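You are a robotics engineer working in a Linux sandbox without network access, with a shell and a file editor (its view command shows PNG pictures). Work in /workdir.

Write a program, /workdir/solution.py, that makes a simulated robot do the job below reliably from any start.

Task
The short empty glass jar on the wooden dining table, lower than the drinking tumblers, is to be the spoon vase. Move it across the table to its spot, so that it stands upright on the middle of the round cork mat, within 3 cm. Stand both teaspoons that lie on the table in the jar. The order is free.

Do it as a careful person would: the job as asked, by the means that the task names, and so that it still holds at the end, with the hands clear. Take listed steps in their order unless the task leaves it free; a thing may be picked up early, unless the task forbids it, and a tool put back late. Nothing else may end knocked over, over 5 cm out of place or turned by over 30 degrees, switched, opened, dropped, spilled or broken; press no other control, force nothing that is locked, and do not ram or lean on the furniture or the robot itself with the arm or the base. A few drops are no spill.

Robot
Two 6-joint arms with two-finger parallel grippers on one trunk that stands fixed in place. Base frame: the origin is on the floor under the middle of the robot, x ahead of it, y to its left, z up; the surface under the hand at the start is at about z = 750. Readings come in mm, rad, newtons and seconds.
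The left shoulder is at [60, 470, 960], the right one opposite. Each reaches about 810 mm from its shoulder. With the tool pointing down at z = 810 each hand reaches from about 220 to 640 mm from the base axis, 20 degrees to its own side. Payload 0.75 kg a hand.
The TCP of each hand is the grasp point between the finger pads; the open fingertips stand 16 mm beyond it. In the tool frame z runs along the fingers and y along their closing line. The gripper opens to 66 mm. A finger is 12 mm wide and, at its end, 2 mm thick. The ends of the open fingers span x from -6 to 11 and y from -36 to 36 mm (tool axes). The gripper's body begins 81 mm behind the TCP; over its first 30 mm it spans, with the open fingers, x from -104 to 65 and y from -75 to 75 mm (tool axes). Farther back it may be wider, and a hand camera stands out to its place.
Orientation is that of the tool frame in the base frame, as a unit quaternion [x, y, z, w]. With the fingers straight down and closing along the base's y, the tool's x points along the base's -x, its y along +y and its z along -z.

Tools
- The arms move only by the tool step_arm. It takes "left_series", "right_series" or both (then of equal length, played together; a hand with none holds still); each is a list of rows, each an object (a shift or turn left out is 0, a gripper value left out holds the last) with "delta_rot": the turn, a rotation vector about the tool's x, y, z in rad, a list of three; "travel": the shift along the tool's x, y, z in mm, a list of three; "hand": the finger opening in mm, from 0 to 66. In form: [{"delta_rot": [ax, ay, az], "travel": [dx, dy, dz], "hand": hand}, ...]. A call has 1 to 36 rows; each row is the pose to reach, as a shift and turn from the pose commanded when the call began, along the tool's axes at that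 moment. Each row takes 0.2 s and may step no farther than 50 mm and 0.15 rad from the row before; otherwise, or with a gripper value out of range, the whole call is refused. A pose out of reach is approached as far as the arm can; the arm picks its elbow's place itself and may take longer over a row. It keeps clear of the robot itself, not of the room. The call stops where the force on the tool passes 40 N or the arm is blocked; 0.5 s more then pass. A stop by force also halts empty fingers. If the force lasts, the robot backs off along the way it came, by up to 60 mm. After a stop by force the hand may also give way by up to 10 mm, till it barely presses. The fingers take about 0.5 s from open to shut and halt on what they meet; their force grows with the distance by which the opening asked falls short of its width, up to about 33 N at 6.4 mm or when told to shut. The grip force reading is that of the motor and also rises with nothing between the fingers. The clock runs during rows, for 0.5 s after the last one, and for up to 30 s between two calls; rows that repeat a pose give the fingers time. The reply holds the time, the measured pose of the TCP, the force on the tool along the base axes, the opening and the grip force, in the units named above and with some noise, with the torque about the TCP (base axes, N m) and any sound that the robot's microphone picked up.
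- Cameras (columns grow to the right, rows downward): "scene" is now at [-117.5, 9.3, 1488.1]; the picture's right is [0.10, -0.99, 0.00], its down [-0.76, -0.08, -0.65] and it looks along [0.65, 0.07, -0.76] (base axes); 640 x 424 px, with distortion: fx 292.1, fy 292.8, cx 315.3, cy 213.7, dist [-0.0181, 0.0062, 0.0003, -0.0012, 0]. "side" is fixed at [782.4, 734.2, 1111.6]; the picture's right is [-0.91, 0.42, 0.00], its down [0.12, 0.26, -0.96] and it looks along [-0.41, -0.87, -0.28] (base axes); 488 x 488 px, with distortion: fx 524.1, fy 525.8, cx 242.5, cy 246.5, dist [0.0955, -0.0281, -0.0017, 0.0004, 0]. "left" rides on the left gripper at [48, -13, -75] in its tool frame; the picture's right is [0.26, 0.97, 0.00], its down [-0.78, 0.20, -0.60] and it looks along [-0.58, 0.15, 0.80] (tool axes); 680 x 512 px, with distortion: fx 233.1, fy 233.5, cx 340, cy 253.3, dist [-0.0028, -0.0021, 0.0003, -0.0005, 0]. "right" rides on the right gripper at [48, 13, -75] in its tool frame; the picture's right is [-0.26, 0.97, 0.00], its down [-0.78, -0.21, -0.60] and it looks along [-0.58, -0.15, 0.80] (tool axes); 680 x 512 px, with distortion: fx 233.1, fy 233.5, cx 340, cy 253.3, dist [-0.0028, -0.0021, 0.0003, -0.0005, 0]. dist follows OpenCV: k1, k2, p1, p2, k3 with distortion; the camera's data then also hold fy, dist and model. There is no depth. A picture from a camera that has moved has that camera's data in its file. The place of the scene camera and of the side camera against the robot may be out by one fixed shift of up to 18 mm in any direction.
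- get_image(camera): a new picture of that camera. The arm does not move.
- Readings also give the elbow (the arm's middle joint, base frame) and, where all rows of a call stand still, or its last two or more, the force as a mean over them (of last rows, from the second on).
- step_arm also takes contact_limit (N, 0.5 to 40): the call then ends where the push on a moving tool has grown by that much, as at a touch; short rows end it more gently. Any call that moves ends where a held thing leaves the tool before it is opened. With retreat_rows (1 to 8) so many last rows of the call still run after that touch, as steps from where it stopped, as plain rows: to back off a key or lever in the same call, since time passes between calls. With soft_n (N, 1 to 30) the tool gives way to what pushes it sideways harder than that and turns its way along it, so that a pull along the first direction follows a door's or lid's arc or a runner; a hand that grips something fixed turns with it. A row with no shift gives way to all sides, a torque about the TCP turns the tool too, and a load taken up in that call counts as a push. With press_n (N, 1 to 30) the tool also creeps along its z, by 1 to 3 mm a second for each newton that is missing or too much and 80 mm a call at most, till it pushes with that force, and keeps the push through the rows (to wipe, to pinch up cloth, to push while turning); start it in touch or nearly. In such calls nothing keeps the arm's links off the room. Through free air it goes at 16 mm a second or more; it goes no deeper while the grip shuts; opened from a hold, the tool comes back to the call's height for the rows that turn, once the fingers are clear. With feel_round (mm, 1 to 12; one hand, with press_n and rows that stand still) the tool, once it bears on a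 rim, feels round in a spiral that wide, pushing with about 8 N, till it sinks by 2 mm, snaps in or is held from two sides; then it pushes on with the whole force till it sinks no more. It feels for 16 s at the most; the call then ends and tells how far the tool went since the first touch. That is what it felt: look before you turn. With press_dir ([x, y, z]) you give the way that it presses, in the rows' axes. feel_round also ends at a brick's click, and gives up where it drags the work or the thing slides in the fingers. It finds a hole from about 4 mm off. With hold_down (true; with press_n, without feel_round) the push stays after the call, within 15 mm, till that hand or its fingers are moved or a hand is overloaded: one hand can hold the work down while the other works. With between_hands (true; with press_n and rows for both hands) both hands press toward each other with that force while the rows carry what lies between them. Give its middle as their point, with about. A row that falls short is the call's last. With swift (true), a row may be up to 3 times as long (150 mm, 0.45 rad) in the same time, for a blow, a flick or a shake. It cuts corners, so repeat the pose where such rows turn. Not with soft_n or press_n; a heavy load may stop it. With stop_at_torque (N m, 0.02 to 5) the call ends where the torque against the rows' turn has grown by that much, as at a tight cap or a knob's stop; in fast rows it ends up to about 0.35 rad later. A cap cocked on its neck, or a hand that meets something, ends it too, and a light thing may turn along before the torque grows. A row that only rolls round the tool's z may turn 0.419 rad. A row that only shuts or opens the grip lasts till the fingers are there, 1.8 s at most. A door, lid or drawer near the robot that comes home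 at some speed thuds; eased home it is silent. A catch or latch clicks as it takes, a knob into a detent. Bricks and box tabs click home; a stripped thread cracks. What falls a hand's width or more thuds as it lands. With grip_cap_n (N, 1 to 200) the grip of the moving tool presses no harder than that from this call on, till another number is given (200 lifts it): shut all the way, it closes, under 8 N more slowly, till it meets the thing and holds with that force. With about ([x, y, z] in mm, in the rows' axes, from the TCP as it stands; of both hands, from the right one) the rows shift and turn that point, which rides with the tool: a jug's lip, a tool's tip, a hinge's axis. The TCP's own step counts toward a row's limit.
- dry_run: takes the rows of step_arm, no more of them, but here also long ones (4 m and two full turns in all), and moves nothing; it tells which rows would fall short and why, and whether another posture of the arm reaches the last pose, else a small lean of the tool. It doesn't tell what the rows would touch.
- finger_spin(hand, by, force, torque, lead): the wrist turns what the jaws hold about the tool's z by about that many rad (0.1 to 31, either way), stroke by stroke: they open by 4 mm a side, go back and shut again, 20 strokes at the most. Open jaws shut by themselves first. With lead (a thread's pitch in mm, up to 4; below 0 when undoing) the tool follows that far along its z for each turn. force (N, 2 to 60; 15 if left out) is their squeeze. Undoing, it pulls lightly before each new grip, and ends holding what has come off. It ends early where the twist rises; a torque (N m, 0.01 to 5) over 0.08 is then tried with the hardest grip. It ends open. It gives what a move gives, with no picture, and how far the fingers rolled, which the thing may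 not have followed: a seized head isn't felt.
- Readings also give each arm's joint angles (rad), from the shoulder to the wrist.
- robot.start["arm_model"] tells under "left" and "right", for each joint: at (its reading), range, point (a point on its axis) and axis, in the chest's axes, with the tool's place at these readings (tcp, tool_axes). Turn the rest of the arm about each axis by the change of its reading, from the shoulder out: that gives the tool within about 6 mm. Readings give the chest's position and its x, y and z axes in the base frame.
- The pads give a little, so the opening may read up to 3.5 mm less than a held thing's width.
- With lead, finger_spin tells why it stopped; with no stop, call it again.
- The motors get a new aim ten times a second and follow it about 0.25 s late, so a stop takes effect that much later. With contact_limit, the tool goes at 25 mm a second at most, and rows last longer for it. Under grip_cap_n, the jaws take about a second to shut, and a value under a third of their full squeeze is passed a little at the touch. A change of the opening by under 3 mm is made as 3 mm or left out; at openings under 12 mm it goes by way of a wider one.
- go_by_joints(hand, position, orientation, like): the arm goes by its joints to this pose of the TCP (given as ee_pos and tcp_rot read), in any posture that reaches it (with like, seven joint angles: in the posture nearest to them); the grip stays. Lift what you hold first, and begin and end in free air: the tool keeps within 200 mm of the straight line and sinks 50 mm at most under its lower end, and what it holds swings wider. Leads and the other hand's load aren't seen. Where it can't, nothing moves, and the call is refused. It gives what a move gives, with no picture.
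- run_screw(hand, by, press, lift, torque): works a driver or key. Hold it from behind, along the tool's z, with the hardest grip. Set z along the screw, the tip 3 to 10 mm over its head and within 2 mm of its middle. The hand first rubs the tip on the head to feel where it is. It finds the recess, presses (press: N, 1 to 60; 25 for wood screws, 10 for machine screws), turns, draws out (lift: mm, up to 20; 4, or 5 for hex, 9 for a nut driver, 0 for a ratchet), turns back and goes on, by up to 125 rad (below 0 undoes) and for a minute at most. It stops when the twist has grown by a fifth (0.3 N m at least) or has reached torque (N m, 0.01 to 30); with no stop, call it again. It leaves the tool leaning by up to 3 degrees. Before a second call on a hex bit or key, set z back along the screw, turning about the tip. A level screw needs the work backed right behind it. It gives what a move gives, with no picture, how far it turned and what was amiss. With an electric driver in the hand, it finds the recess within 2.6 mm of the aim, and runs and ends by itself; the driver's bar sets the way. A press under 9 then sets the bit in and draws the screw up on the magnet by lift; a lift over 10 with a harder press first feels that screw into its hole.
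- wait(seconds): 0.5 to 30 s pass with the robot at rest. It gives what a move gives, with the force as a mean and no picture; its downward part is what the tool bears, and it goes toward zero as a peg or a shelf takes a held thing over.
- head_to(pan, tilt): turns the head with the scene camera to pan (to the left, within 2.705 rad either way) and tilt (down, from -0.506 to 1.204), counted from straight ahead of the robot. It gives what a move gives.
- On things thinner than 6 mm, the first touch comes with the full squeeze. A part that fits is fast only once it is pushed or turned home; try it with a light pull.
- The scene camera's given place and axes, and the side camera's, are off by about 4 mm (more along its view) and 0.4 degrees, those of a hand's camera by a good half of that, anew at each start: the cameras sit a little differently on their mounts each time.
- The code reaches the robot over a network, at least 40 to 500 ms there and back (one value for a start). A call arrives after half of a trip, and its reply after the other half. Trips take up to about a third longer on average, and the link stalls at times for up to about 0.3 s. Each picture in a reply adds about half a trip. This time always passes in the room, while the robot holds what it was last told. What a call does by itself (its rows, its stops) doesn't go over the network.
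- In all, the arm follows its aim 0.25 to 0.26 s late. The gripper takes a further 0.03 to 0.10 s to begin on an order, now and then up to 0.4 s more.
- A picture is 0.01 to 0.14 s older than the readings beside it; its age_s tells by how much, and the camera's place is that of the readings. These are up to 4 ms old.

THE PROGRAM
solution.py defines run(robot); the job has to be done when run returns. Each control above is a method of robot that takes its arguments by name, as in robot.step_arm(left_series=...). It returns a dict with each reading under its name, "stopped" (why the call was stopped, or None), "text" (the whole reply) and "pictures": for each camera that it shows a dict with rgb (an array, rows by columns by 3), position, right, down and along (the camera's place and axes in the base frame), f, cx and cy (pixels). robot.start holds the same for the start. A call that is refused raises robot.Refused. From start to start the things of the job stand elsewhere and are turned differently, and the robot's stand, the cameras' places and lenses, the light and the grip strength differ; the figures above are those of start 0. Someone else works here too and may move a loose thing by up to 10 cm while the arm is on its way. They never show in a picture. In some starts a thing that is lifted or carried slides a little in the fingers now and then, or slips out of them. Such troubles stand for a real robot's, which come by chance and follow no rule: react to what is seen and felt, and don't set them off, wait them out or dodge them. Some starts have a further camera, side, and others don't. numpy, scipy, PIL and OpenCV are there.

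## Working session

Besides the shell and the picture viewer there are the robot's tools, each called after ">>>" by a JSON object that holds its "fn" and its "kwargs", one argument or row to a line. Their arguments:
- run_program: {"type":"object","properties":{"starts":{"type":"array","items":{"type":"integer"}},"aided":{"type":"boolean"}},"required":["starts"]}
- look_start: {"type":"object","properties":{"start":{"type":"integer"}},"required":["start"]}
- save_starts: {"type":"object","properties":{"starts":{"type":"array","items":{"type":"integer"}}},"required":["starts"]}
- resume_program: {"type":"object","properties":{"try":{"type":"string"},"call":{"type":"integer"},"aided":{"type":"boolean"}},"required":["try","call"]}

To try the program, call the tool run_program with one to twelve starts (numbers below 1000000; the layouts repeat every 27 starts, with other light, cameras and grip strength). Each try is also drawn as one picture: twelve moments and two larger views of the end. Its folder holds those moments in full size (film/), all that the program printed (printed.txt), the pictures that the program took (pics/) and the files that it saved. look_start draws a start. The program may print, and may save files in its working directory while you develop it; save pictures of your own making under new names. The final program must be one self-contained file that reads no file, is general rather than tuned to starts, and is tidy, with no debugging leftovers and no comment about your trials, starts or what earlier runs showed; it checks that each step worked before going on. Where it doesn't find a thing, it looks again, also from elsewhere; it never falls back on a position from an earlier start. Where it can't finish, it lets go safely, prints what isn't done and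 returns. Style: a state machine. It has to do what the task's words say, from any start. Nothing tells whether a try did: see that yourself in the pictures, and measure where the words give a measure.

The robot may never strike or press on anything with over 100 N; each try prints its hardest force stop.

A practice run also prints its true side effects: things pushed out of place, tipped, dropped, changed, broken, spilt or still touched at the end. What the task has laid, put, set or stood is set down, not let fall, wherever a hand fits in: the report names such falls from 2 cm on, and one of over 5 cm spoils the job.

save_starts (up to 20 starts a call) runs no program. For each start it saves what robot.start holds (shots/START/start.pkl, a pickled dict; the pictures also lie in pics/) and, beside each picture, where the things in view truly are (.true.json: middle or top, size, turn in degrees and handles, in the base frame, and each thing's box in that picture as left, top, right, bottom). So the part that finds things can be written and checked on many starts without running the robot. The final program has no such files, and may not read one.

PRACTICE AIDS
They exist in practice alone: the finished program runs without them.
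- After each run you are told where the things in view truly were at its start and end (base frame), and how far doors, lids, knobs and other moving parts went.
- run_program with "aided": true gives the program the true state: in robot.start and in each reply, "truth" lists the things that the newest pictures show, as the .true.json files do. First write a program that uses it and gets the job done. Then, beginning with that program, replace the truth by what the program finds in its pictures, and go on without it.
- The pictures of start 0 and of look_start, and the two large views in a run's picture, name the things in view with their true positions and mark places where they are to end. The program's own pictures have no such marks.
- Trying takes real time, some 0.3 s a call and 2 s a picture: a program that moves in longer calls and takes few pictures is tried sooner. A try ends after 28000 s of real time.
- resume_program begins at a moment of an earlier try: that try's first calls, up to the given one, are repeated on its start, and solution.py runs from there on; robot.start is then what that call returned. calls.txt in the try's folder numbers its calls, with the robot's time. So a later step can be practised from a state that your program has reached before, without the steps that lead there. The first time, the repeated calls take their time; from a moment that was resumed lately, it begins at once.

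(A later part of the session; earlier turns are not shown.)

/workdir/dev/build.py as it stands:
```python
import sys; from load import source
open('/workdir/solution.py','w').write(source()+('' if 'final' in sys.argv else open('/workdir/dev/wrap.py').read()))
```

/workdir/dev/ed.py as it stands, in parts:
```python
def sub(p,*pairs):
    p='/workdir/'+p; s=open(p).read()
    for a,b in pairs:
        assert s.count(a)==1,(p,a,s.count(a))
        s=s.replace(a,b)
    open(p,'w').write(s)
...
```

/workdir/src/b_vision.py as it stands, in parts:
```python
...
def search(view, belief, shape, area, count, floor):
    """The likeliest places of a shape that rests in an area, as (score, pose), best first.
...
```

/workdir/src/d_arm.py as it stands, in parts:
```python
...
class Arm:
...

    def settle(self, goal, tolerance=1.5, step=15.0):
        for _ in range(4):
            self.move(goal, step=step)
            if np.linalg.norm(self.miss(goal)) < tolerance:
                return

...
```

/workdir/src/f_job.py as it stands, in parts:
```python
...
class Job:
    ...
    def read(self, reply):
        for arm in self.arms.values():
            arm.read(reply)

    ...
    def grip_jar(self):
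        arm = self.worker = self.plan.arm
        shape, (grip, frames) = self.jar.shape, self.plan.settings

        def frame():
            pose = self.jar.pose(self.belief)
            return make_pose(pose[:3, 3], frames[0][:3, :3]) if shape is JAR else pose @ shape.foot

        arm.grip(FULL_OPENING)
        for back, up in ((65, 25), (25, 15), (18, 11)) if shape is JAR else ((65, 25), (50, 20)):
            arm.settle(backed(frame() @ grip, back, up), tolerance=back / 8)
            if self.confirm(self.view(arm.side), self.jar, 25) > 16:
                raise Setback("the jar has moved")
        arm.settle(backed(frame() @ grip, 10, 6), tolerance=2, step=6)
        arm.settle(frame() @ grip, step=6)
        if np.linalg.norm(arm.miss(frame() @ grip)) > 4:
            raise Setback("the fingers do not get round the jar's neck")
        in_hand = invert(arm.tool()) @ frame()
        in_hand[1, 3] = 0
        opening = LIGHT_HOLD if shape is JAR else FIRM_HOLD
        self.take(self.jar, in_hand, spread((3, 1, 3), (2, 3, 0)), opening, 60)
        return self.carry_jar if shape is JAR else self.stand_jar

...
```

>>> {"fn": "run_program", "kwargs": {
  "starts": [76,34,35,37,38,44,51,52],
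  "aided": true
}}

```text
start 76: the program ran to its end; ended at 332 s after 163 calls; force stops 1, the hardest at 53 N; side effects: none; picture: runs/021_start76/film.png
truly, at the start (base frame, mm): empty jelly jar middle [396.0, -335.0, 794.0], turned -100.0 degrees; cork trivet middle [384.0, -31.0, 756.0], turned -45.0 degrees; teaspoon middle [503.0, 165.0, 753.0], turned 103.0 degrees; teaspoon middle [336.0, -267.0, 753.0], turned 2.0 degrees; salt shaker middle [546.0, -270.0, 792.0], turned 90.0 degrees; pepper shaker middle [546.0, -210.0, 792.0], turned 90.0 degrees; napkin middle [360.0, -550.0, 752.0], its own corners [[436.0, -627.0, 751.0], [437.0, -620.0, 752.0], [431.0, -622.0, 753.0], [430.0, -623.0, 754.0]], 26% lying open; fork middle [500.0, -530.0, 752.0], turned 90.0 degrees
truly, at the end (base frame, mm): empty jelly jar middle [386.0, -28.0, 806.0], turned -98.0 degrees; cork trivet middle [384.0, -31.0, 756.0], turned -45.0 degrees; teaspoon middle [395.0, -31.0, 829.0], turned 131.0 degrees; window stand middle [3210.0, 2500.0, 390.0], turned 0.0 degrees; teaspoon middle [387.0, -19.0, 830.0], turned -136.0 degrees; napkin middle [360.0, -550.0, 752.0], its own corners [[436.0, -627.0, 751.0], [437.0, -620.0, 752.0], [431.0, -622.0, 753.0], [430.0, -623.0, 754.0]], 26% lying open; fork middle [500.0, -530.0, 752.0], turned 90.0 degrees
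Setback: the left arm stopped in row 5 (left hand): the held thing left the tool; the commanded pose is now the measured one.
The jar is on the mat, and both teaspoons stand in it.

start 34: the program ran to its end; ended at 327 s after 159 calls; force stops 0; side effects: none; picture: runs/021_start34/film.png
truly, at the start (base frame, mm): empty jelly jar middle [566.0, -284.0, 794.0], turned -95.0 degrees; cork trivet middle [483.0, 113.0, 756.0], turned 101.0 degrees; teaspoon middle [467.0, 323.0, 753.0], turned -92.0 degrees; teaspoon middle [471.0, -163.0, 753.0], turned -17.0 degrees; salt shaker middle [613.0, -170.0, 792.0], turned 90.0 degrees; pepper shaker middle [613.0, -110.0, 792.0], turned 90.0 degrees; napkin middle [510.0, -450.0, 752.0], its own corners [[586.0, -527.0, 751.0], [587.0, -520.0, 752.0], [581.0, -522.0, 753.0], [580.0, -523.0, 754.0]], 26% lying open
truly, at the end (base frame, mm): empty jelly jar middle [486.0, 115.0, 806.0], turned -106.0 degrees; cork trivet middle [483.0, 113.0, 756.0], turned 101.0 degrees; teaspoon middle [494.0, 110.0, 829.0], turned 129.0 degrees; teaspoon middle [486.0, 123.0, 830.0], turned -133.0 degrees; napkin middle [510.0, -450.0, 752.0], its own corners [[586.0, -527.0, 751.0], [587.0, -520.0, 752.0], [581.0, -522.0, 753.0], [580.0, -523.0, 754.0]], 26% lying open
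Setback: the left arm stopped in row 11 (left hand): the held thing left the tool; the commanded pose is now the measured one.
The jar is on the mat, and both teaspoons stand in it.

start 35: the program ran to its end; ended at 534 s after 259 calls; force stops 0; side effects: none; picture: runs/021_start35/film.png
truly, at the start (base frame, mm): empty jelly jar middle [625.0, -200.0, 794.0], turned 94.0 degrees; cork trivet middle [523.0, -11.0, 756.0], turned 124.0 degrees; teaspoon middle [613.0, 309.0, 753.0], turned -130.0 degrees; window stand middle [3309.0, 2551.0, 390.0], turned 0.0 degrees; teaspoon middle [421.0, -306.0, 753.0], turned -14.0 degrees; napkin middle [460.0, -500.0, 752.0], its own corners [[536.0, -577.0, 751.0], [537.0, -570.0, 752.0], [532.0, -572.0, 753.0], [530.0, -573.0, 754.0]], 26% lying open; salt shaker middle [700.0, -272.0, 792.0], turned 90.0 degrees; pepper shaker middle [700.0, -212.0, 792.0], turned 90.0 degrees
truly, at the end (base frame, mm): empty jelly jar middle [526.0, -11.0, 806.0], turned 130.0 degrees; cork trivet middle [523.0, -11.0, 756.0], turned 124.0 degrees; teaspoon middle [525.0, -12.0, 833.0], turned 122.0 degrees; window stand middle [3309.0, 2551.0, 390.0], turned 0.0 degrees; teaspoon middle [535.0, -10.0, 828.0], turned -162.0 degrees; napkin middle [460.0, -500.0, 752.0], its own corners [[536.0, -577.0, 751.0], [537.0, -570.0, 752.0], [532.0, -572.0, 753.0], [530.0, -573.0, 754.0]], 26% lying open
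Setback: the right arm stopped in row 4 (right hand): the held thing left the tool; the commanded pose is now the measured one.
Setback: the fingers do not get round the jar's neck.
Setback: the left arm stopped in row 5 (left hand): the held thing left the tool; the commanded pose is now the measured one.
Setback: the left arm stopped in row 4 (left hand): the held thing left the tool; the commanded pose is now the measured one.
The jar is on the mat, and both teaspoons stand in it.

start 37: the program ran to its end; ended at 315 s after 140 calls; force stops 0; side effects: none; picture: runs/021_start37/film.png
truly, at the start (base frame, mm): empty jelly jar middle [446.0, -381.0, 794.0], turned -69.0 degrees; cork trivet middle [424.0, -103.0, 756.0], turned -21.0 degrees; teaspoon middle [521.0, 110.0, 753.0], turned -57.0 degrees; teaspoon middle [571.0, -369.0, 753.0], turned 99.0 degrees
truly, at the end (base frame, mm): empty jelly jar middle [427.0, -101.0, 806.0], turned -66.0 degrees; cork trivet middle [424.0, -103.0, 756.0], turned -21.0 degrees; teaspoon middle [438.0, -103.0, 830.0], turned 136.0 degrees; window stand middle [3260.0, 2450.0, 390.0], turned 0.0 degrees; teaspoon middle [432.0, -99.0, 830.0], turned -155.0 degrees; napkin middle [410.0, -600.0, 752.0], its own corners [[486.0, -677.0, 751.0], [487.0, -670.0, 752.0], [481.0, -672.0, 753.0], [480.0, -673.0, 754.0]], 26% lying open; fork middle [550.0, -580.0, 752.0], turned 90.0 degrees
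Setback: the spoon has moved.
The jar is on the mat, and both teaspoons stand in it.

start 38: the program ran to its end; ended at 319 s after 149 calls; force stops 0; side effects: none; picture: runs/021_start38/film.png
truly, at the start (base frame, mm): empty jelly jar middle [634.0, -338.0, 794.0], turned 57.0 degrees; cork trivet middle [551.0, -61.0, 756.0], turned -116.0 degrees; teaspoon middle [562.0, 213.0, 753.0], turned -19.0 degrees; teaspoon middle [542.0, -231.0, 753.0], turned -2.0 degrees
truly, at the end (base frame, mm): empty jelly jar middle [552.0, -60.0, 806.0], turned 50.0 degrees; cork trivet middle [551.0, -61.0, 756.0], turned -116.0 degrees; teaspoon middle [557.0, -67.0, 829.0], turned 146.0 degrees; teaspoon middle [565.0, -62.0, 831.0], turned -145.0 degrees; napkin middle [410.0, -550.0, 752.0], its own corners [[486.0, -627.0, 751.0], [487.0, -620.0, 752.0], [481.0, -622.0, 753.0], [480.0, -623.0, 754.0]], 26% lying open; fork middle [550.0, -530.0, 752.0], turned 90.0 degrees
Setback: the jar does not show where it was.
The jar is on the mat, and both teaspoons stand in it.

start 44: the program ran to its end; ended at 414 s after 182 calls; force stops 0; side effects: none; picture: runs/021_start44/film.png
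truly, at the start (base frame, mm): empty jelly jar middle [553.0, -354.0, 794.0], turned 10.0 degrees; cork trivet middle [529.0, -40.0, 756.0], turned 4.0 degrees; teaspoon middle [514.0, 209.0, 753.0], turned 103.0 degrees; teaspoon middle [474.0, -207.0, 753.0], turned -167.0 degrees; salt shaker middle [651.0, -320.0, 792.0], turned 90.0 degrees; pepper shaker middle [651.0, -260.0, 792.0], turned 90.0 degrees
truly, at the end (base frame, mm): empty jelly jar middle [529.0, -41.0, 806.0], turned 15.0 degrees; cork trivet middle [529.0, -40.0, 756.0], turned 4.0 degrees; teaspoon middle [526.0, -51.0, 830.0], turned 119.0 degrees; window stand middle [3310.0, 2450.0, 390.0], turned 0.0 degrees; teaspoon middle [536.0, -36.0, 829.0], turned -127.0 degrees; napkin middle [460.0, -600.0, 752.0], its own corners [[536.0, -677.0, 751.0], [537.0, -670.0, 752.0], [531.0, -672.0, 753.0], [530.0, -673.0, 754.0]], 26% lying open; fork middle [600.0, -580.0, 752.0], turned 90.0 degrees
Setback: the left arm stopped in row 13 (left hand): the held thing left the tool; the commanded pose is now the measured one.
Setback: the left arm stopped in row 5 (left hand): the held thing left the tool; the commanded pose is now the measured one.
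The jar is on the mat, and both teaspoons stand in it.

start 51: the program ran to its end; ended at 272 s after 128 calls; force stops 0; side effects: none; picture: runs/021_start51/film.png
truly, at the start (base frame, mm): empty jelly jar middle [543.0, -310.0, 794.0], turned 72.0 degrees; cork trivet middle [457.0, -52.0, 756.0], turned -43.0 degrees; teaspoon middle [514.0, 150.0, 753.0], turned 81.0 degrees; teaspoon middle [389.0, -269.0, 753.0], turned -120.0 degrees; napkin middle [410.0, -500.0, 752.0], its own corners [[486.0, -577.0, 751.0], [487.0, -570.0, 752.0], [481.0, -572.0, 753.0], [480.0, -573.0, 754.0]], 26% lying open; salt shaker middle [650.0, -267.0, 792.0], turned 90.0 degrees; fork middle [550.0, -480.0, 752.0], turned 90.0 degrees; pepper shaker middle [650.0, -207.0, 792.0], turned 90.0 degrees
truly, at the end (base frame, mm): empty jelly jar middle [460.0, -52.0, 806.0], turned 99.0 degrees; cork trivet middle [457.0, -52.0, 756.0], turned -43.0 degrees; teaspoon middle [473.0, -52.0, 831.0], turned 138.0 degrees; teaspoon middle [466.0, -47.0, 829.0], turned -160.0 degrees; napkin middle [410.0, -500.0, 752.0], its own corners [[486.0, -577.0, 751.0], [487.0, -570.0, 752.0], [481.0, -572.0, 753.0], [480.0, -573.0, 754.0]], 26% lying open; fork middle [550.0, -480.0, 752.0], turned 90.0 degrees
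The jar is on the mat, and both teaspoons stand in it.

start 52: the program ran to its end; ended at 276 s after 125 calls; force stops 0; side effects: none; picture: runs/021_start52/film.png
truly, at the start (base frame, mm): empty jelly jar middle [441.0, -328.0, 794.0], turned -97.0 degrees; cork trivet middle [448.0, -50.0, 756.0], turned -150.0 degrees; teaspoon middle [471.0, 156.0, 753.0], turned 29.0 degrees; teaspoon middle [370.0, -208.0, 753.0], turned 171.0 degrees; salt shaker middle [532.0, -320.0, 792.0], turned 90.0 degrees; pepper shaker middle [532.0, -260.0, 792.0], turned 90.0 degrees; napkin middle [410.0, -600.0, 752.0], its own corners [[486.0, -677.0, 751.0], [487.0, -670.0, 752.0], [481.0, -672.0, 753.0], [480.0, -673.0, 754.0]], 26% lying open; fork middle [550.0, -580.0, 752.0], turned 90.0 degrees; supper plate middle [700.0, -580.0, 761.0], turned 90.0 degrees
truly, at the end (base frame, mm): empty jelly jar middle [450.0, -48.0, 806.0], turned -100.0 degrees; cork trivet middle [448.0, -50.0, 756.0], turned -150.0 degrees; teaspoon middle [463.0, -46.0, 831.0], turned 148.0 degrees; teaspoon middle [455.0, -42.0, 829.0], turned -143.0 degrees; napkin middle [410.0, -600.0, 752.0], its own corners [[486.0, -677.0, 751.0], [487.0, -670.0, 752.0], [481.0, -672.0, 753.0], [480.0, -673.0, 754.0]], 26% lying open; fork middle [550.0, -580.0, 752.0], turned 90.0 degrees
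The jar is on the mat, and both teaspoons stand in it.
```

```bash
cd /workdir; cp -r src src_v5; grep -B12 -A8 "STOPPED.*force" runs/021_start76/log.txt | cut -c1-200; echo ======; grep -B26 -A4 "get round" runs/021_start35/log.txt | grep -v "swing" | cut -c1-170; for f in runs/021_*/log.txt; do awk -v f=$f '/STATE/{st=$NF} /STOPPED/{print f, st, $1, $6, $7, $10,$11,$12}' $f; done
```

```text
 263.4 #126   plan the spoon right cost 5.7 [-52, -4, 0, 0] [  36    3  112    3   68 -147]
 263.4 #126 STATE grip_spoon
 267.1 #127     grip right 40.0 39.8 F 0.1
 269.5 #128     move r [ 277 -271  827] miss [ 2.3 -3.5 -0.4] rot0.9 lag [ -2   1   0  11   6 -13] w39.8
 269.5 #129   track right spoon True q1.00 v0.56  at [ 334.  -273.4  753.6] err [-2.  -6.4  0.6] yaw -1.4 
 271.3 #130     move r [ 279 -274  790] miss [-0.1  0.1  0.9] rot1.0 lag [  1   0   6  12  -6 -13] w39.8
 271.3 #131   track right spoon True q1.00 v0.56  at [ 334.1 -273.2  753.6] err [-1.9 -6.2  0.6] yaw -1.4 
 272.9 #132     move r [ 279 -271  774] miss [ 0.5 -2.5  0.6] rot1.1 lag [ -4   1  15  18  -7 -26] w39.8
 273.9 #133     move r [ 280 -273  769] miss [-0.9 -0.3  1. ] rot0.4 lag [ -5   3  18  18  -6 -26] w39.8
 275.0 #134     move r [ 280 -271  767] miss [-1.1 -2.5 -1.6] rot0.8 lag [-3 -3 17  0 -1 -5] w40.6
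 276.1 #135     move r [ 281 -271  767] miss [-1.7 -2.5 -4. ] rot0.9 lag [  2 -16  17  14   5 -12] w40.8
 277.1 #136   touch True [-1.4 -2.3 -0. ]
 278.0 #137 STOPPED stopped in row 1 (right hand): the force on the tool passed its limit at 53 N (the readings are from after the
 279.5 #138     grip right 0.0 13.4 F 33.1
 281.3 #139     move r [ 284 -275  839] miss [-2.9 -1.8 -2.6] rot0.5 lag [-2 26  4  0 -1 -2] w13.4
 281.3 #139 STATE carry_spoon
 281.3 #139   plan the jar's mouth right cost 4.2 [35, 8] [ 68   3 121  52 -43 -41]
 288.1 #140     swing right [ 350.2  -60.5 1081.8] dq [  3  -8  -5  22   0 -18] w13.2
 288.1 #140 STATE stand_spoon
 288.1 #140   plan a place to look from left cost 0.8 [-95, 50] [ 28  11  95  50  64 -87]
 294.1 #141     swing left [ 399.   123.2 1047. ] dq [  6 -17 -10  12   2  -5] w66.0
======
 105.5 #44 STATE approach_jar
 105.5 #44   plan the jar right cost 1.3 [31, 0, 25, 45] [24 20 86  1 43  6]
 113.9 #46     grip right 66.0 66.0 F 0.0
 113.9 #47   search right jar 0.66@630,-205 0.38@700,-223 0.30@721,-221
 113.9 #47   search right fallen 0.30@690,-196 0.29@631,-202 0.29@695,-230
 113.9 #47   track right jar True q0.85 v1.00  at [ 630.6 -204.2  794.1] err [-2.4  0.8  0.1] 
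 113.9 #47   plan the jar right cost 1.0 [31, 0, 25, 45] [24 20 87  1 43  6]
 113.9 #47 STATE grip_jar
 116.8 #48     grip right 66.0 66.0 F 0.1
 118.8 #49     move r [ 601 -215  927] miss [-1.2 -3.3 -3. ] rot0.8 lag [  5 -16   7   0  -1   2] w66.0
 118.8 #50   search right jar 0.59@631,-203 0.21@651,-189 0.16@610,-219
 118.8 #50   track right jar True q0.88 v0.97  at [ 630.7 -204.1  794.2] err [-2.3  0.9  0.2] 
 121.1 #51     move r [ 621 -211  882] miss [-1.9  0.9 -2.6] rot0.6 lag [  3 -18  10   4   1   0] w66.0
 122.3 #52     move r [ 619 -210  879] miss [-0.4 -0.   0.2] rot0.0 lag [ -3 -17  -1   6  -4   3] w66.0
 122.3 #53   search right jar 0.68@630,-205 0.22@662,-189 0.17@601,-221
 122.3 #53   track right jar True q0.88 v0.97  at [ 631.1 -204.   794.2] err [-1.9  1.   0.2] 
 124.1 #54     move r [ 623 -206  870] miss [-0.6 -1.6 -0.5] rot0.5 lag [ -1 -14   6   6   7  -4] w66.0
 124.1 #55   search right jar 0.61@631,-204 0.22@662,-189 0.17@599,-223
 124.1 #55   track right jar True q0.87 v0.91  at [ 631.3 -203.9  794.2] err [-1.7  1.1  0.2] 
 126.2 #56     move r [ 628 -205  861] miss [-1.7 -0.8 -3.3] rot0.7 lag [  2 -17  11   6   1  -6] w66.0
 127.4 #57     move r [ 628 -206  859] miss [-1.4  0.  -1.2] rot0.5 lag [  2 -18  -1   1  -8   3] w66.0
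 129.0 #58     move r [ 632 -203  845] miss [-1.4 -1.1 -1.8] rot0.6 lag [  2 -16   3  -4   9  11] w66.0
 130.1 #59     move r [ 635 -203  856] miss [ -4.2  -1.1 -12.5] rot1.5 lag [ 2 32 -8 -3  8  8] w66.0
 131.7 #60     move r [ 631 -203  852] miss [-0.5 -1.4 -8.6] rot0.9 lag [  2 -10  -5   1  -5  -3] w66.0
 133.1 #61     move r [ 633 -203  849] miss [-2.1 -1.2 -5.8] rot0.4 lag [  2 -13   0   6   4  -5] w66.0
 133.1 #61 SETBACK the fingers do not get round the jar's neck
 133.1 #61 STATE let_go
 136.3 #63     grip right 66.0 66.0 F 0.0
 137.8 #64     move r [ 625 -208  890] miss [ -2.6  -1.  -11.9] rot1.2 lag [  0  32 -10   4  -1  -5] w66.0
 139.8 #65     move r [ 601 -219  970] miss [  2.    0.5 -10.3] rot0.8 lag [ 0 24 -2  6 -2 -5] w66.0
runs/021_start34/log.txt carry_spoon 149.9 row 11 the held thing
runs/021_start35/log.txt carry_jar 93.0 row 4 the held thing
runs/021_start35/log.txt grip_spoon 349.8 row 5 the held thing
runs/021_start35/log.txt carry_spoon 397.1 row 4 the held thing
runs/021_start44/log.txt carry_spoon 239.6 row 13 the held thing
runs/021_start44/log.txt grip_spoon 310.3 row 5 the held thing
runs/021_start76/log.txt grip_spoon 154.2 row 5 the held thing
runs/021_start76/log.txt grip_spoon 278.0 row 1 the force on
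```

```bash
cd /workdir && cat > dev/t_force.py <<'E'
import pickle,glob,re,numpy as np,sys
for d in sorted(glob.glob('runs/02[01]_*')):
    start,L=pickle.load(open(d+'/log.pkl','rb'))
    for l in open(d+'/log.txt'):
        m=re.search(r'#(\d+) +grip (\w+) 0.0',l)
        if m:
            n,side=int(m[1]),m[2]
            o=[]
            for i in range(n-7,n+1):
                r=L[i][2]
                if L[i][0]=='step_arm': o.append('%s%d'%('*' if r['stopped'] else '',np.linalg.norm(r[side+'_contact_force']))+'/%.0f'%r[side+'_ee_pos'][2])
            print(d[5:],side[0],*o)
    if '021_start76' in d:
        for i in range(131,139): r=L[i][2]; print('   ',i+1,r['right_contact_force'],r['right_ee_pos'],r['right_grip_width'],r['right_finger_force'],r['stopped'])
    del L
E
python3 dev/t_force.py
```

```text
020_start61 l 6/772 7/769 22/766 25/766 15/766 14/766 10/833
020_start61 r 6/772 4/766 12/765 16/765 11/765 10/765 8/834
020_start64 l 9/777 14/772 6/768 16/767 20/767 14/767 7/767 8/836
020_start64 r 4/776 7/774 24/770 17/768 15/767 9/767 8/767 10/842
020_start69 r 4/791 6/774 5/769 11/768 10/768 9/768 9/835
020_start69 l 21/775 8/772 5/767 11/767 13/767 12/766 9/832
020_start70 l 6/773 9/767 11/766 18/766 15/766 14/766 9/833
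020_start70 r 6/788 15/773 4/769 9/767 22/767 8/767 9/835
020_start71 l 6/786 4/769 21/766 16/766 11/766 9/766 9/833
020_start71 r 10/789 9/773 12/767 31/767 18/767 15/767 9/834
020_start72 l 7/792 5/774 7/769 16/768 13/768 11/768 10/837
020_start72 r 6/789 5/772 14/766 18/765 14/765 9/765 9/833
020_start75 r 6/772 16/767 11/765 15/765 11/765 8/765 9/832
020_start75 l 7/791 6/773 4/768 24/767 11/767 9/767 8/834
020_start77 r 7/790 5/773 16/768 19/768 14/768 12/768 8/836
020_start77 l 16/770 17/773 5/770 20/766 14/766 9/766 17/766 9/832
020_start78 l 8/793 5/776 8/770 10/770 10/771 9/770 8/838
020_start78 r 6/775 4/771 6/766 25/766 9/766 10/766 10/835
020_start79 l 16/775 11/771 5/767 25/767 21/767 9/766 8/836
020_start79 r 13/773 7/768 18/767 31/766 21/766 11/767 9/835
020_start80 r 5/778 13/774 7/771 16/770 9/770 11/770 9/839
020_start80 l 6/774 11/769 8/766 10/766 7/766 8/766 8/834
021_start34 l 7/772 7/767 20/766 28/766 15/766 12/766 11/833
021_start34 l 5/772 5/768 8/766 15/766 12/766 10/766 9/844
021_start34 r 6/774 11/768 18/765 24/765 15/765 13/765 9/832
021_start35 r 9/776 5/773 6/769 18/768 20/768 13/768 13/768 11/844
021_start35 l 21/770 10/776 33/772 27/768 36/768 28/768 5/768 *13/822
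021_start35 l 9/775 9/773 8/769 20/768 11/768 7/768 6/768 10/849
021_start35 l 31/791 6/777 22/771 27/772 32/770 20/770 8/855
021_start37 l 6/789 6/772 6/768 21/767 8/767 7/767 8/836
021_start37 r 8/789 21/774 6/769 10/767 22/767 14/767 9/832
021_start38 r 17/774 10/771 10/768 18/767 14/768 7/768 8/834
021_start38 l 5/789 6/773 17/768 11/767 11/767 9/766 8/835
021_start44 r 21/770 7/773 17/772 23/768 19/768 13/768 1/768 10/835
021_start44 l 6/767 6/771 7/766 15/765 14/768 14/769 9/836
021_start44 l 5/789 7/773 7/768 21/768 5/768 12/768 *6/834
021_start44 l 6/774 18/769 8/768 20/768 24/768 13/768 8/850
021_start51 l 10/776 7/781 4/774 28/771 25/771 21/771 15/771 9/838
021_start51 r 5/774 14/769 13/766 19/766 13/766 12/766 9/832
021_start52 l 6/778 17/773 5/767 20/767 15/767 15/767 8/838
021_start52 r 5/788 5/771 6/767 16/766 11/766 10/767 9/835
021_start76 l 8/770 12/765 31/764 18/764 23/764 20/764 *7/831
021_start76 l 7/787 5/769 26/765 19/764 6/764 15/764 8/845
021_start76 r 8/774 11/770 17/767 31/767 21/767 *4/767 1/767 10/840
    132 [-3.7, -5.1, 5.9] [279.8, -262.8, 774.4] 39.8 0.1 None
    133 [-6.1, -7.2, 6.4] [281.6, -264.6, 769.5] 39.8 0.1 None
    134 [-6.7, -8.1, 14.0] [281.2, -263.1, 766.8] 40.6 2.4 None
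    135 [-9.2, -7.2, 29.7] [281.5, -263.1, 766.6] 40.8 3.2 None
    136 [-7.3, -6.5, 18.6] [281.5, -263.1, 766.6] 40.6 2.8 None
    137 [-4.0, -2.3, 0.2] [282.0, -267.8, 766.8] 32.6 0.1 stopped in row 1 (right hand): the force on the tool passed its limit at 53 N (the readings are from after the stop); the commanded pose is now the measured one
    138 [-0.1, 1.9, 0.2] [282.3, -268.3, 766.8] 13.4 33.1 None
    139 [-1.2, -1.6, -10.7] [284.8, -267.0, 839.5] 13.4 32.8 None
```

```bash
cd /workdir && python3 - <<'E'
import sys; sys.path.insert(0,'dev')
from ed import sub
sub('src/f_job.py',('        arm.settle(frame() @ grip, step=6)\n','        arm.settle(frame() @ grip, tolerance=2.6, step=6)\n'))
E
grep -n "settle(" src/*.py | cut -c1-130; python3 - <<'E'
import sys; sys.path.insert(0,'/workdir/dev')
from ed import sub
sub('/workdir/src/d_arm.py',('def settle(self, goal, tolerance=1.5, step=15.0):','def settle(self, goal, tolerance, step=15.0):'))
E
python3 dev/build.py final; python3 -c "import ast;ast.parse(open('solution.py').read())"; grep -n "truth\|open(\|pickle\|start [0-9]\|trial\|debug" solution.py; wc -l solution.py; tail -4 solution.py
```

```text
src/d_arm.py:193:    def settle(self, goal, tolerance=1.5, step=15.0):
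src/f_job.py:501:            arm.settle(backed(frame() @ grip, back, up), tolerance=back / 8)
src/f_job.py:504:        arm.settle(backed(frame() @ grip, 10, 6), tolerance=2, step=6)
src/f_job.py:505:        arm.settle(frame() @ grip, tolerance=2.6, step=6)
src/f_job.py:517:            self.worker.settle(frame @ grip, tolerance=6, step=10)
src/f_job.py:540:        arm.settle(shifted(down, (CARRY_HEIGHT - MAT_HEIGHT) * UP), tolerance=6, step=10)
src/f_job.py:580:            arm.settle(shifted(grip(), up * UP), tolerance=up / 8)
src/f_job.py:584:        arm.settle(shifted(grip(), 8 * UP), tolerance=3, step=8)
src/f_job.py:617:            arm.settle(way()[1], tolerance=4)
src/f_job.py:625:        arm.settle(way()[2], tolerance=6, step=8)
src/f_job.py:658:                arm.settle(shifted(self.picked_at, 16 * UP), tolerance=6)
1688 solution.py


def run(robot):
    Job(robot).run()Traceback (most recent call last):
  File "<stdin>", line 3, in <module>
  File "/workdir/dev/ed.py", line 2, in sub
    p='/workdir/'+p; s=open(p).read()
                       ~~~~^^^
FileNotFoundError: [Errno 2] No such file or directory: '/workdir//workdir/src/d_arm.py'
```

>>> {"fn": "run_program", "kwargs": {
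  "starts": [108,109,110,111,112,113,114,115,116,117,118,119]
}}

```text
start 108: the program ran to its end; ended at 260 s after 127 calls; force stops 0; side effects: none; picture: runs/022_start108/film.png
truly, at the start (base frame, mm): empty jelly jar middle [579.0, -223.0, 794.0], turned 29.0 degrees; cork trivet middle [616.0, -47.0, 756.0], turned 16.0 degrees; teaspoon middle [595.0, 241.0, 753.0], turned 110.0 degrees; teaspoon middle [452.0, -275.0, 753.0], turned -54.0 degrees
truly, at the end (base frame, mm): empty jelly jar middle [617.0, -47.0, 806.0], turned 11.0 degrees; cork trivet middle [616.0, -47.0, 756.0], turned 16.0 degrees; teaspoon middle [615.0, -56.0, 830.0], turned 111.0 degrees; teaspoon middle [627.0, -48.0, 830.0], turned -155.0 degrees; napkin middle [360.0, -550.0, 752.0], its own corners [[436.0, -627.0, 751.0], [437.0, -620.0, 752.0], [431.0, -622.0, 753.0], [430.0, -623.0, 754.0]], 26% lying open; fork middle [500.0, -530.0, 752.0], turned 90.0 degrees
The jar is on the mat, and both teaspoons stand in it.

start 109: the program ran to its end; ended at 393 s after 190 calls; force stops 0; side effects: none; picture: runs/022_start109/film.png
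truly, at the start (base frame, mm): empty jelly jar middle [661.0, -281.0, 794.0], turned -63.0 degrees; cork trivet middle [598.0, -49.0, 756.0], turned -17.0 degrees; teaspoon middle [607.0, 146.0, 753.0], turned -89.0 degrees; window stand middle [3310.0, 2500.0, 390.0], turned 0.0 degrees; teaspoon middle [464.0, -160.0, 753.0], turned 88.0 degrees; napkin middle [460.0, -550.0, 752.0], its own corners [[536.0, -627.0, 751.0], [537.0, -620.0, 752.0], [531.0, -622.0, 753.0], [530.0, -623.0, 754.0]], 26% lying open
truly, at the end (base frame, mm): empty jelly jar middle [600.0, -49.0, 806.0], turned -72.0 degrees; cork trivet middle [598.0, -49.0, 756.0], turned -17.0 degrees; teaspoon middle [601.0, -58.0, 830.0], turned 137.0 degrees; teaspoon middle [609.0, -46.0, 829.0], turned -128.0 degrees; napkin middle [460.0, -550.0, 752.0], its own corners [[536.0, -627.0, 751.0], [537.0, -620.0, 752.0], [531.0, -622.0, 753.0], [530.0, -623.0, 754.0]], 26% lying open
Setback: the right arm stopped in row 6 (right hand): the held thing left the tool; the commanded pose is now the measured one.
Setback: the fingers have not shut on the spoon.
The jar is on the mat, and both teaspoons stand in it.

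start 110: the program ran to its end; ended at 372 s after 168 calls; force stops 0; side effects: none; picture: runs/022_start110/film.png
truly, at the start (base frame, mm): empty jelly jar middle [468.0, -442.0, 794.0], turned -74.0 degrees; cork trivet middle [436.0, -15.0, 756.0], turned 168.0 degrees; teaspoon middle [407.0, 240.0, 753.0], turned -32.0 degrees; teaspoon middle [386.0, -208.0, 753.0], turned 157.0 degrees; salt shaker middle [518.0, -320.0, 792.0], turned 90.0 degrees; pepper shaker middle [518.0, -260.0, 792.0], turned 90.0 degrees; napkin middle [410.0, -600.0, 752.0], its own corners [[486.0, -677.0, 751.0], [487.0, -670.0, 752.0], [481.0, -672.0, 753.0], [480.0, -673.0, 754.0]], 26% lying open
truly, at the end (base frame, mm): empty jelly jar middle [438.0, -14.0, 806.0], turned -52.0 degrees; cork trivet middle [436.0, -15.0, 756.0], turned 168.0 degrees; teaspoon middle [444.0, -22.0, 829.0], turned 103.0 degrees; window stand middle [3260.0, 2450.0, 390.0], turned 0.0 degrees; teaspoon middle [443.0, -9.0, 830.0], turned -170.0 degrees; napkin middle [410.0, -600.0, 752.0], its own corners [[486.0, -677.0, 751.0], [487.0, -670.0, 752.0], [481.0, -672.0, 753.0], [480.0, -673.0, 754.0]], 26% lying open; fork middle [550.0, -580.0, 752.0], turned 90.0 degrees
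Setback: the jar does not show where it was.
Setback: the right arm stopped in row 6 (right hand): the held thing left the tool; the commanded pose is now the measured one.
The jar is on the mat, and both teaspoons stand in it.

start 111: the program ran to its end; ended at 267 s after 127 calls; force stops 0; side effects: none; picture: runs/022_start111/film.png
truly, at the start (base frame, mm): empty jelly jar middle [375.0, -340.0, 794.0], turned 89.0 degrees; cork trivet middle [415.0, -65.0, 756.0], turned 106.0 degrees; teaspoon middle [364.0, 140.0, 753.0], turned -35.0 degrees; teaspoon middle [367.0, -190.0, 753.0], turned 180.0 degrees; salt shaker middle [567.0, -270.0, 792.0], turned 90.0 degrees; pepper shaker middle [567.0, -210.0, 792.0], turned 90.0 degrees; napkin middle [410.0, -550.0, 752.0], its own corners [[486.0, -627.0, 751.0], [487.0, -620.0, 752.0], [481.0, -622.0, 753.0], [480.0, -623.0, 754.0]], 26% lying open
truly, at the end (base frame, mm): empty jelly jar middle [417.0, -64.0, 806.0], turned 86.0 degrees; cork trivet middle [415.0, -65.0, 756.0], turned 106.0 degrees; teaspoon middle [427.0, -66.0, 830.0], turned 138.0 degrees; teaspoon middle [419.0, -58.0, 830.0], turned -141.0 degrees; napkin middle [410.0, -550.0, 752.0], its own corners [[486.0, -627.0, 751.0], [487.0, -620.0, 752.0], [481.0, -622.0, 753.0], [480.0, -623.0, 754.0]], 26% lying open; fork middle [550.0, -530.0, 752.0], turned 90.0 degrees
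The jar is on the mat, and both teaspoons stand in it.

start 112: the program ran to its end; ended at 328 s after 161 calls; force stops 0; side effects: none; picture: runs/022_start112/film.png
truly, at the start (base frame, mm): empty jelly jar middle [450.0, -380.0, 794.0], turned -89.0 degrees; cork trivet middle [476.0, -96.0, 756.0], turned 155.0 degrees; teaspoon middle [430.0, 165.0, 753.0], turned 56.0 degrees; teaspoon middle [390.0, -240.0, 753.0], turned 180.0 degrees; salt shaker middle [590.0, -320.0, 792.0], turned 90.0 degrees; pepper shaker middle [590.0, -260.0, 792.0], turned 90.0 degrees; napkin middle [460.0, -600.0, 752.0], its own corners [[536.0, -677.0, 751.0], [537.0, -670.0, 752.0], [531.0, -672.0, 753.0], [530.0, -673.0, 754.0]], 26% lying open; fork middle [600.0, -580.0, 752.0], turned 90.0 degrees
truly, at the end (base frame, mm): empty jelly jar middle [478.0, -94.0, 806.0], turned -86.0 degrees; cork trivet middle [476.0, -96.0, 756.0], turned 155.0 degrees; teaspoon middle [491.0, -94.0, 831.0], turned 141.0 degrees; teaspoon middle [484.0, -88.0, 829.0], turned -150.0 degrees; napkin middle [460.0, -600.0, 752.0], its own corners [[536.0, -677.0, 751.0], [537.0, -670.0, 752.0], [531.0, -672.0, 753.0], [530.0, -673.0, 754.0]], 26% lying open; fork middle [600.0, -580.0, 752.0], turned 90.0 degrees
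Setback: the right arm stopped in row 5 (right hand): the held thing left the tool; the commanded pose is now the measured one.
The jar is on the mat, and both teaspoons stand in it.

start 113: the program ran to its end; ended at 273 s after 132 calls; force stops 0; side effects: none; picture: runs/022_start113/film.png
truly, at the start (base frame, mm): empty jelly jar middle [651.0, -299.0, 794.0], turned -141.0 degrees; cork trivet middle [485.0, 5.0, 756.0], turned -109.0 degrees; teaspoon middle [531.0, 247.0, 753.0], turned -161.0 degrees; teaspoon middle [449.0, -218.0, 753.0], turned 116.0 degrees; fork middle [500.0, -530.0, 752.0], turned 90.0 degrees; napkin middle [360.0, -550.0, 752.0], its own corners [[436.0, -627.0, 751.0], [437.0, -620.0, 752.0], [431.0, -622.0, 753.0], [430.0, -623.0, 754.0]], 26% lying open; salt shaker middle [765.0, -270.0, 792.0], turned 90.0 degrees; pepper shaker middle [765.0, -210.0, 792.0], turned 90.0 degrees; supper plate middle [650.0, -530.0, 761.0], turned 90.0 degrees; tumbler middle [780.0, -370.0, 808.0], turned 90.0 degrees
truly, at the end (base frame, mm): empty jelly jar middle [486.0, 6.0, 806.0], turned -109.0 degrees; cork trivet middle [485.0, 5.0, 756.0], turned -109.0 degrees; teaspoon middle [489.0, -2.0, 830.0], turned 148.0 degrees; teaspoon middle [493.0, 13.0, 829.0], turned -111.0 degrees; napkin middle [360.0, -550.0, 752.0], its own corners [[436.0, -627.0, 751.0], [437.0, -620.0, 752.0], [431.0, -622.0, 753.0], [430.0, -623.0, 754.0]], 26% lying open; fork middle [500.0, -530.0, 752.0], turned 90.0 degrees
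The jar is on the mat, and both teaspoons stand in it.

start 114: the program ran to its end; ended at 315 s after 147 calls; force stops 0; side effects: none; picture: runs/022_start114/film.png
truly, at the start (base frame, mm): empty jelly jar middle [388.0, -371.0, 794.0], turned 97.0 degrees; cork trivet middle [409.0, -119.0, 756.0], turned 83.0 degrees; teaspoon middle [489.0, 21.0, 753.0], turned -10.0 degrees; teaspoon middle [427.0, -281.0, 753.0], turned -19.0 degrees; napkin middle [360.0, -600.0, 752.0], its own corners [[436.0, -677.0, 751.0], [437.0, -670.0, 752.0], [431.0, -672.0, 753.0], [430.0, -673.0, 754.0]], 26% lying open; salt shaker middle [600.0, -352.0, 792.0], turned 90.0 degrees; fork middle [500.0, -580.0, 752.0], turned 90.0 degrees; pepper shaker middle [600.0, -292.0, 792.0], turned 90.0 degrees; supper plate middle [650.0, -580.0, 761.0], turned 90.0 degrees
truly, at the end (base frame, mm): empty jelly jar middle [411.0, -118.0, 806.0], turned 96.0 degrees; cork trivet middle [409.0, -119.0, 756.0], turned 83.0 degrees; teaspoon middle [417.0, -125.0, 829.0], turned 102.0 degrees; teaspoon middle [415.0, -110.0, 830.0], turned -157.0 degrees; napkin middle [360.0, -600.0, 752.0], its own corners [[436.0, -677.0, 751.0], [437.0, -670.0, 752.0], [431.0, -672.0, 753.0], [430.0, -673.0, 754.0]], 26% lying open; fork middle [500.0, -580.0, 752.0], turned 90.0 degrees
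Setback: the jar does not show where it was.
The jar is on the mat, and both teaspoons stand in it.

start 115: the program ran to its end; ended at 305 s after 143 calls; force stops 0; side effects: none; picture: runs/022_start115/film.png
truly, at the start (base frame, mm): empty jelly jar middle [566.0, -284.0, 794.0], turned -95.0 degrees; cork trivet middle [483.0, 113.0, 756.0], turned 101.0 degrees; teaspoon middle [467.0, 323.0, 753.0], turned -92.0 degrees; window stand middle [3360.0, 2600.0, 390.0], turned 0.0 degrees; teaspoon middle [471.0, -163.0, 753.0], turned -17.0 degrees; salt shaker middle [613.0, -170.0, 792.0], turned 90.0 degrees; pepper shaker middle [613.0, -110.0, 792.0], turned 90.0 degrees
truly, at the end (base frame, mm): empty jelly jar middle [483.0, 112.0, 806.0], turned -106.0 degrees; cork trivet middle [483.0, 113.0, 756.0], turned 101.0 degrees; teaspoon middle [491.0, 108.0, 829.0], turned 131.0 degrees; teaspoon middle [483.0, 121.0, 830.0], turned -127.0 degrees; napkin middle [510.0, -450.0, 752.0], its own corners [[586.0, -527.0, 751.0], [587.0, -520.0, 752.0], [581.0, -522.0, 753.0], [580.0, -523.0, 754.0]], 26% lying open
Setback: the spoon has moved.
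Setback: the spoon does not show where it was.
The jar is on the mat, and both teaspoons stand in it.

start 116: the program ran to its end; ended at 298 s after 125 calls; force stops 0; side effects: none; picture: runs/022_start116/film.png
truly, at the start (base frame, mm): empty jelly jar middle [625.0, -200.0, 794.0], turned 94.0 degrees; cork trivet middle [523.0, -11.0, 756.0], turned 124.0 degrees; teaspoon middle [613.0, 308.0, 753.0], turned -130.0 degrees; teaspoon middle [421.0, -306.0, 753.0], turned -14.0 degrees; pepper shaker middle [700.0, -212.0, 792.0], turned 90.0 degrees; napkin middle [460.0, -500.0, 752.0], its own corners [[536.0, -577.0, 751.0], [537.0, -570.0, 752.0], [531.0, -572.0, 753.0], [530.0, -573.0, 754.0]], 26% lying open; salt shaker middle [700.0, -272.0, 792.0], turned 90.0 degrees
truly, at the end (base frame, mm): empty jelly jar middle [527.0, -9.0, 806.0], turned 114.0 degrees; cork trivet middle [523.0, -11.0, 756.0], turned 124.0 degrees; teaspoon middle [533.0, -14.0, 829.0], turned 158.0 degrees; teaspoon middle [540.0, -7.0, 831.0], turned -134.0 degrees; napkin middle [460.0, -500.0, 752.0], its own corners [[536.0, -577.0, 751.0], [537.0, -570.0, 752.0], [531.0, -572.0, 753.0], [530.0, -573.0, 754.0]], 26% lying open
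The jar is on the mat, and both teaspoons stand in it.

start 117: the program ran to its end; ended at 268 s after 133 calls; force stops 0; side effects: none; picture: runs/022_start117/film.png
truly, at the start (base frame, mm): empty jelly jar middle [528.0, -334.0, 794.0], turned -159.0 degrees; cork trivet middle [550.0, -34.0, 756.0], turned 63.0 degrees; teaspoon middle [629.0, 176.0, 753.0], turned -72.0 degrees; teaspoon middle [467.0, -203.0, 753.0], turned 156.0 degrees; napkin middle [360.0, -550.0, 752.0], its own corners [[436.0, -627.0, 751.0], [437.0, -620.0, 752.0], [431.0, -622.0, 753.0], [430.0, -623.0, 754.0]], 26% lying open; fork middle [500.0, -530.0, 752.0], turned 90.0 degrees
truly, at the end (base frame, mm): empty jelly jar middle [550.0, -34.0, 806.0], turned -164.0 degrees; cork trivet middle [550.0, -34.0, 756.0], turned 63.0 degrees; teaspoon middle [551.0, -43.0, 830.0], turned 141.0 degrees; teaspoon middle [558.0, -30.0, 829.0], turned -124.0 degrees; napkin middle [360.0, -550.0, 752.0], its own corners [[436.0, -627.0, 751.0], [437.0, -620.0, 752.0], [431.0, -622.0, 753.0], [430.0, -623.0, 754.0]], 26% lying open; fork middle [500.0, -530.0, 752.0], turned 90.0 degrees
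The jar is on the mat, and both teaspoons stand in it.

start 118: the program ran to its end; ended at 363 s after 165 calls; force stops 0; side effects: none; picture: runs/022_start118/film.png
truly, at the start (base frame, mm): empty jelly jar middle [446.0, -381.0, 794.0], turned -69.0 degrees; cork trivet middle [424.0, -103.0, 756.0], turned -21.0 degrees; teaspoon middle [521.0, 110.0, 753.0], turned -57.0 degrees; teaspoon middle [571.0, -369.0, 753.0], turned 99.0 degrees; napkin middle [410.0, -600.0, 752.0], its own corners [[486.0, -677.0, 751.0], [487.0, -670.0, 752.0], [481.0, -672.0, 753.0], [480.0, -673.0, 754.0]], 26% lying open; fork middle [550.0, -580.0, 752.0], turned 90.0 degrees
truly, at the end (base frame, mm): empty jelly jar middle [426.0, -99.0, 806.0], turned -51.0 degrees; cork trivet middle [424.0, -103.0, 756.0], turned -21.0 degrees; teaspoon middle [438.0, -102.0, 831.0], turned 168.0 degrees; teaspoon middle [432.0, -97.0, 830.0], turned 178.0 degrees; napkin middle [410.0, -600.0, 752.0], its own corners [[486.0, -677.0, 751.0], [487.0, -670.0, 752.0], [481.0, -672.0, 753.0], [480.0, -673.0, 754.0]], 26% lying open; fork middle [550.0, -580.0, 752.0], turned 90.0 degrees
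Setback: the jar does not show where it was.
The jar is on the mat. Both teaspoons were stood in it and none lies on the table, but only one handle can be made out.

start 119: the program ran to its end; ended at 559 s after 237 calls; force stops 0; side effects: none; picture: runs/022_start119/film.png
truly, at the start (base frame, mm): empty jelly jar middle [634.0, -338.0, 794.0], turned 57.0 degrees; cork trivet middle [551.0, -61.0, 756.0], turned -116.0 degrees; teaspoon middle [562.0, 213.0, 753.0], turned -19.0 degrees; teaspoon middle [542.0, -231.0, 753.0], turned -2.0 degrees; napkin middle [410.0, -550.0, 752.0], its own corners [[486.0, -627.0, 751.0], [487.0, -620.0, 752.0], [481.0, -622.0, 753.0], [480.0, -623.0, 754.0]], 26% lying open
truly, at the end (base frame, mm): empty jelly jar middle [553.0, -61.0, 806.0], turned 54.0 degrees; cork trivet middle [551.0, -61.0, 756.0], turned -116.0 degrees; teaspoon middle [562.0, -69.0, 831.0], turned 155.0 degrees; window stand middle [3260.0, 2500.0, 390.0], turned 0.0 degrees; teaspoon middle [560.0, -59.0, 830.0], turned 169.0 degrees; napkin middle [410.0, -550.0, 752.0], its own corners [[486.0, -627.0, 751.0], [487.0, -620.0, 752.0], [481.0, -622.0, 753.0], [480.0, -623.0, 754.0]], 26% lying open; fork middle [550.0, -530.0, 752.0], turned 90.0 degrees
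Setback: the spoon does not show where it was.
Setback: the spoon does not show where it was.
Setback: the spoon does not show where it was.
Setback: the spoon does not show where it was.
Setback: the spoon does not show where it was.
The jar is on the mat. Both teaspoons were stood in it and none lies on the table, but only one handle can be made out.
```

View /workdir/runs/022_start119/film.png

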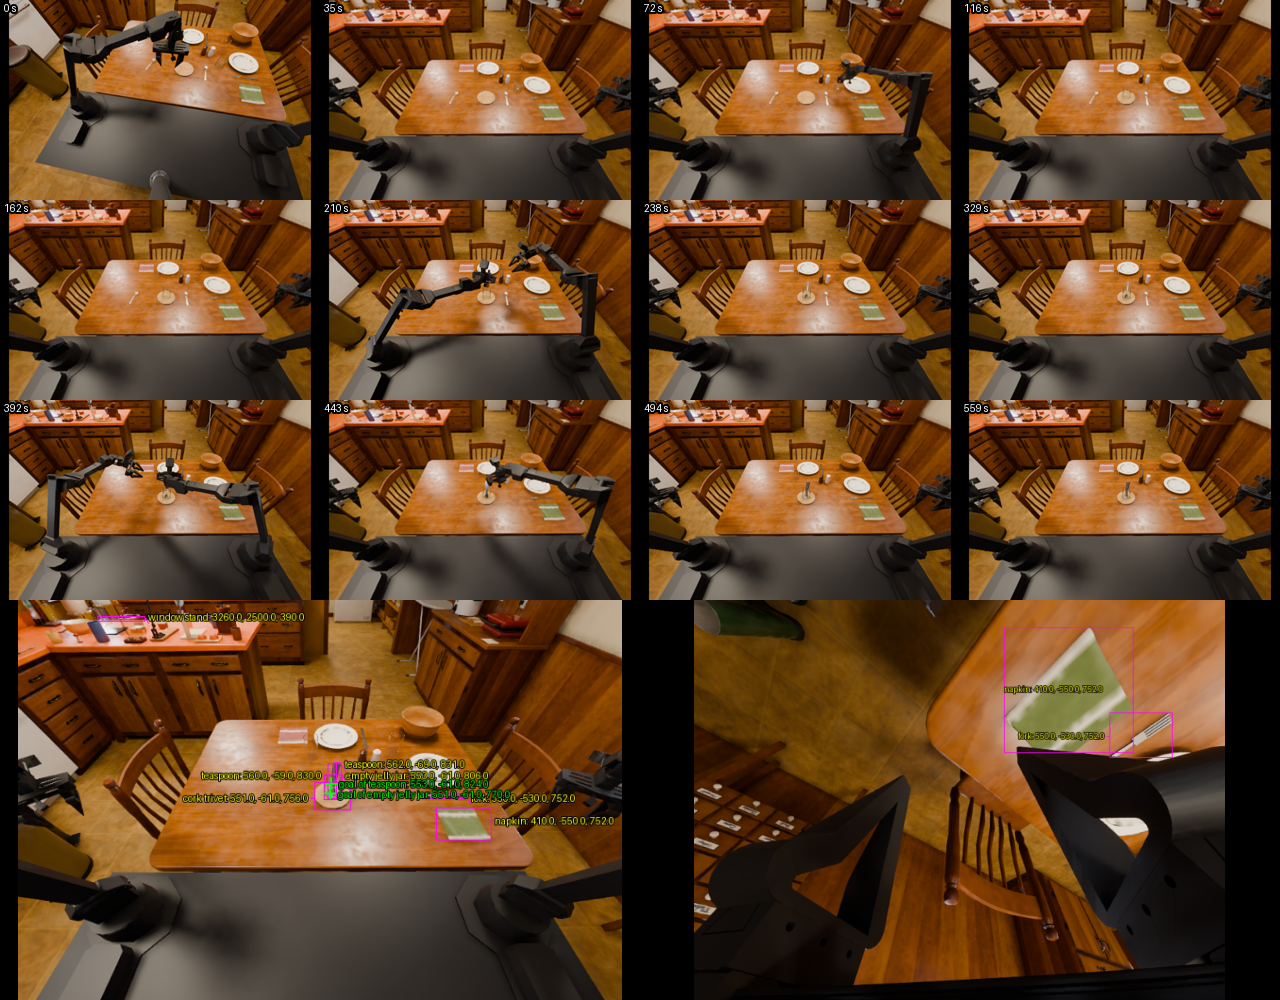

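```bash
cd /workdir && cp solution.py final_v1.py && ls runs/022_start119 && grep -n "get_image\|wait" runs/022_start119/calls.txt | cut -c1-90 | tail -48; ls runs/022_start119/pics | tail -5; grep -n "wait" runs/022_start109/calls.txt | cut -c1-90
```

```text
calls.txt
film
film.png
pics
printed.txt
solution.py
75:75 184.2 s get_image
85:85 205.7 s get_image
87:87 208.1 s get_image
88:88 208.4 s get_image
90:90 209.9 s get_image
91:91 210.2 s get_image
100:100 227.2 s get_image
102:102 233.0 s get_image
104:104 238.1 s get_image
105:105 238.4 s get_image
109:109 252.4 s get_image
112:112 262.1 s get_image
114:114 269.6 s get_image
119:119 285.7 s get_image
122:122 295.4 s get_image
124:124 302.8 s get_image
129:129 319.0 s get_image
132:132 328.7 s get_image
134:134 336.1 s get_image
139:139 352.0 s get_image
142:142 356.9 s get_image
144:144 358.6 s get_image
154:154 382.4 s get_image
156:156 385.0 s get_image
157:157 385.2 s get_image
160:160 387.6 s get_image
161:161 387.9 s get_image
163:163 389.2 s get_image
164:164 389.5 s get_image
167:167 391.9 s get_image
168:168 392.1 s get_image
177:177 406.7 s get_image
179:179 412.7 s get_image
181:181 419.4 s get_image
182:182 420.0 s get_image
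185:185 438.0 s get_image
189:189 445.0 s get_image
191:191 446.9 s get_image
194:194 449.3 s get_image
206:206 468.9 s get_image
216:216 479.8 s get_image
219:219 494.1 s get_image
221:221 503.0 s get_image
224:224 513.5 s get_image
227:227 521.8 s get_image
230:230 532.7 s get_image
233:233 544.1 s get_image
236:236 553.5 s get_image
265_right.png
268_right.json
268_right.png
272_left.json
272_left.png
68:68 156.8 s wait
139:139 290.9 s wait
```

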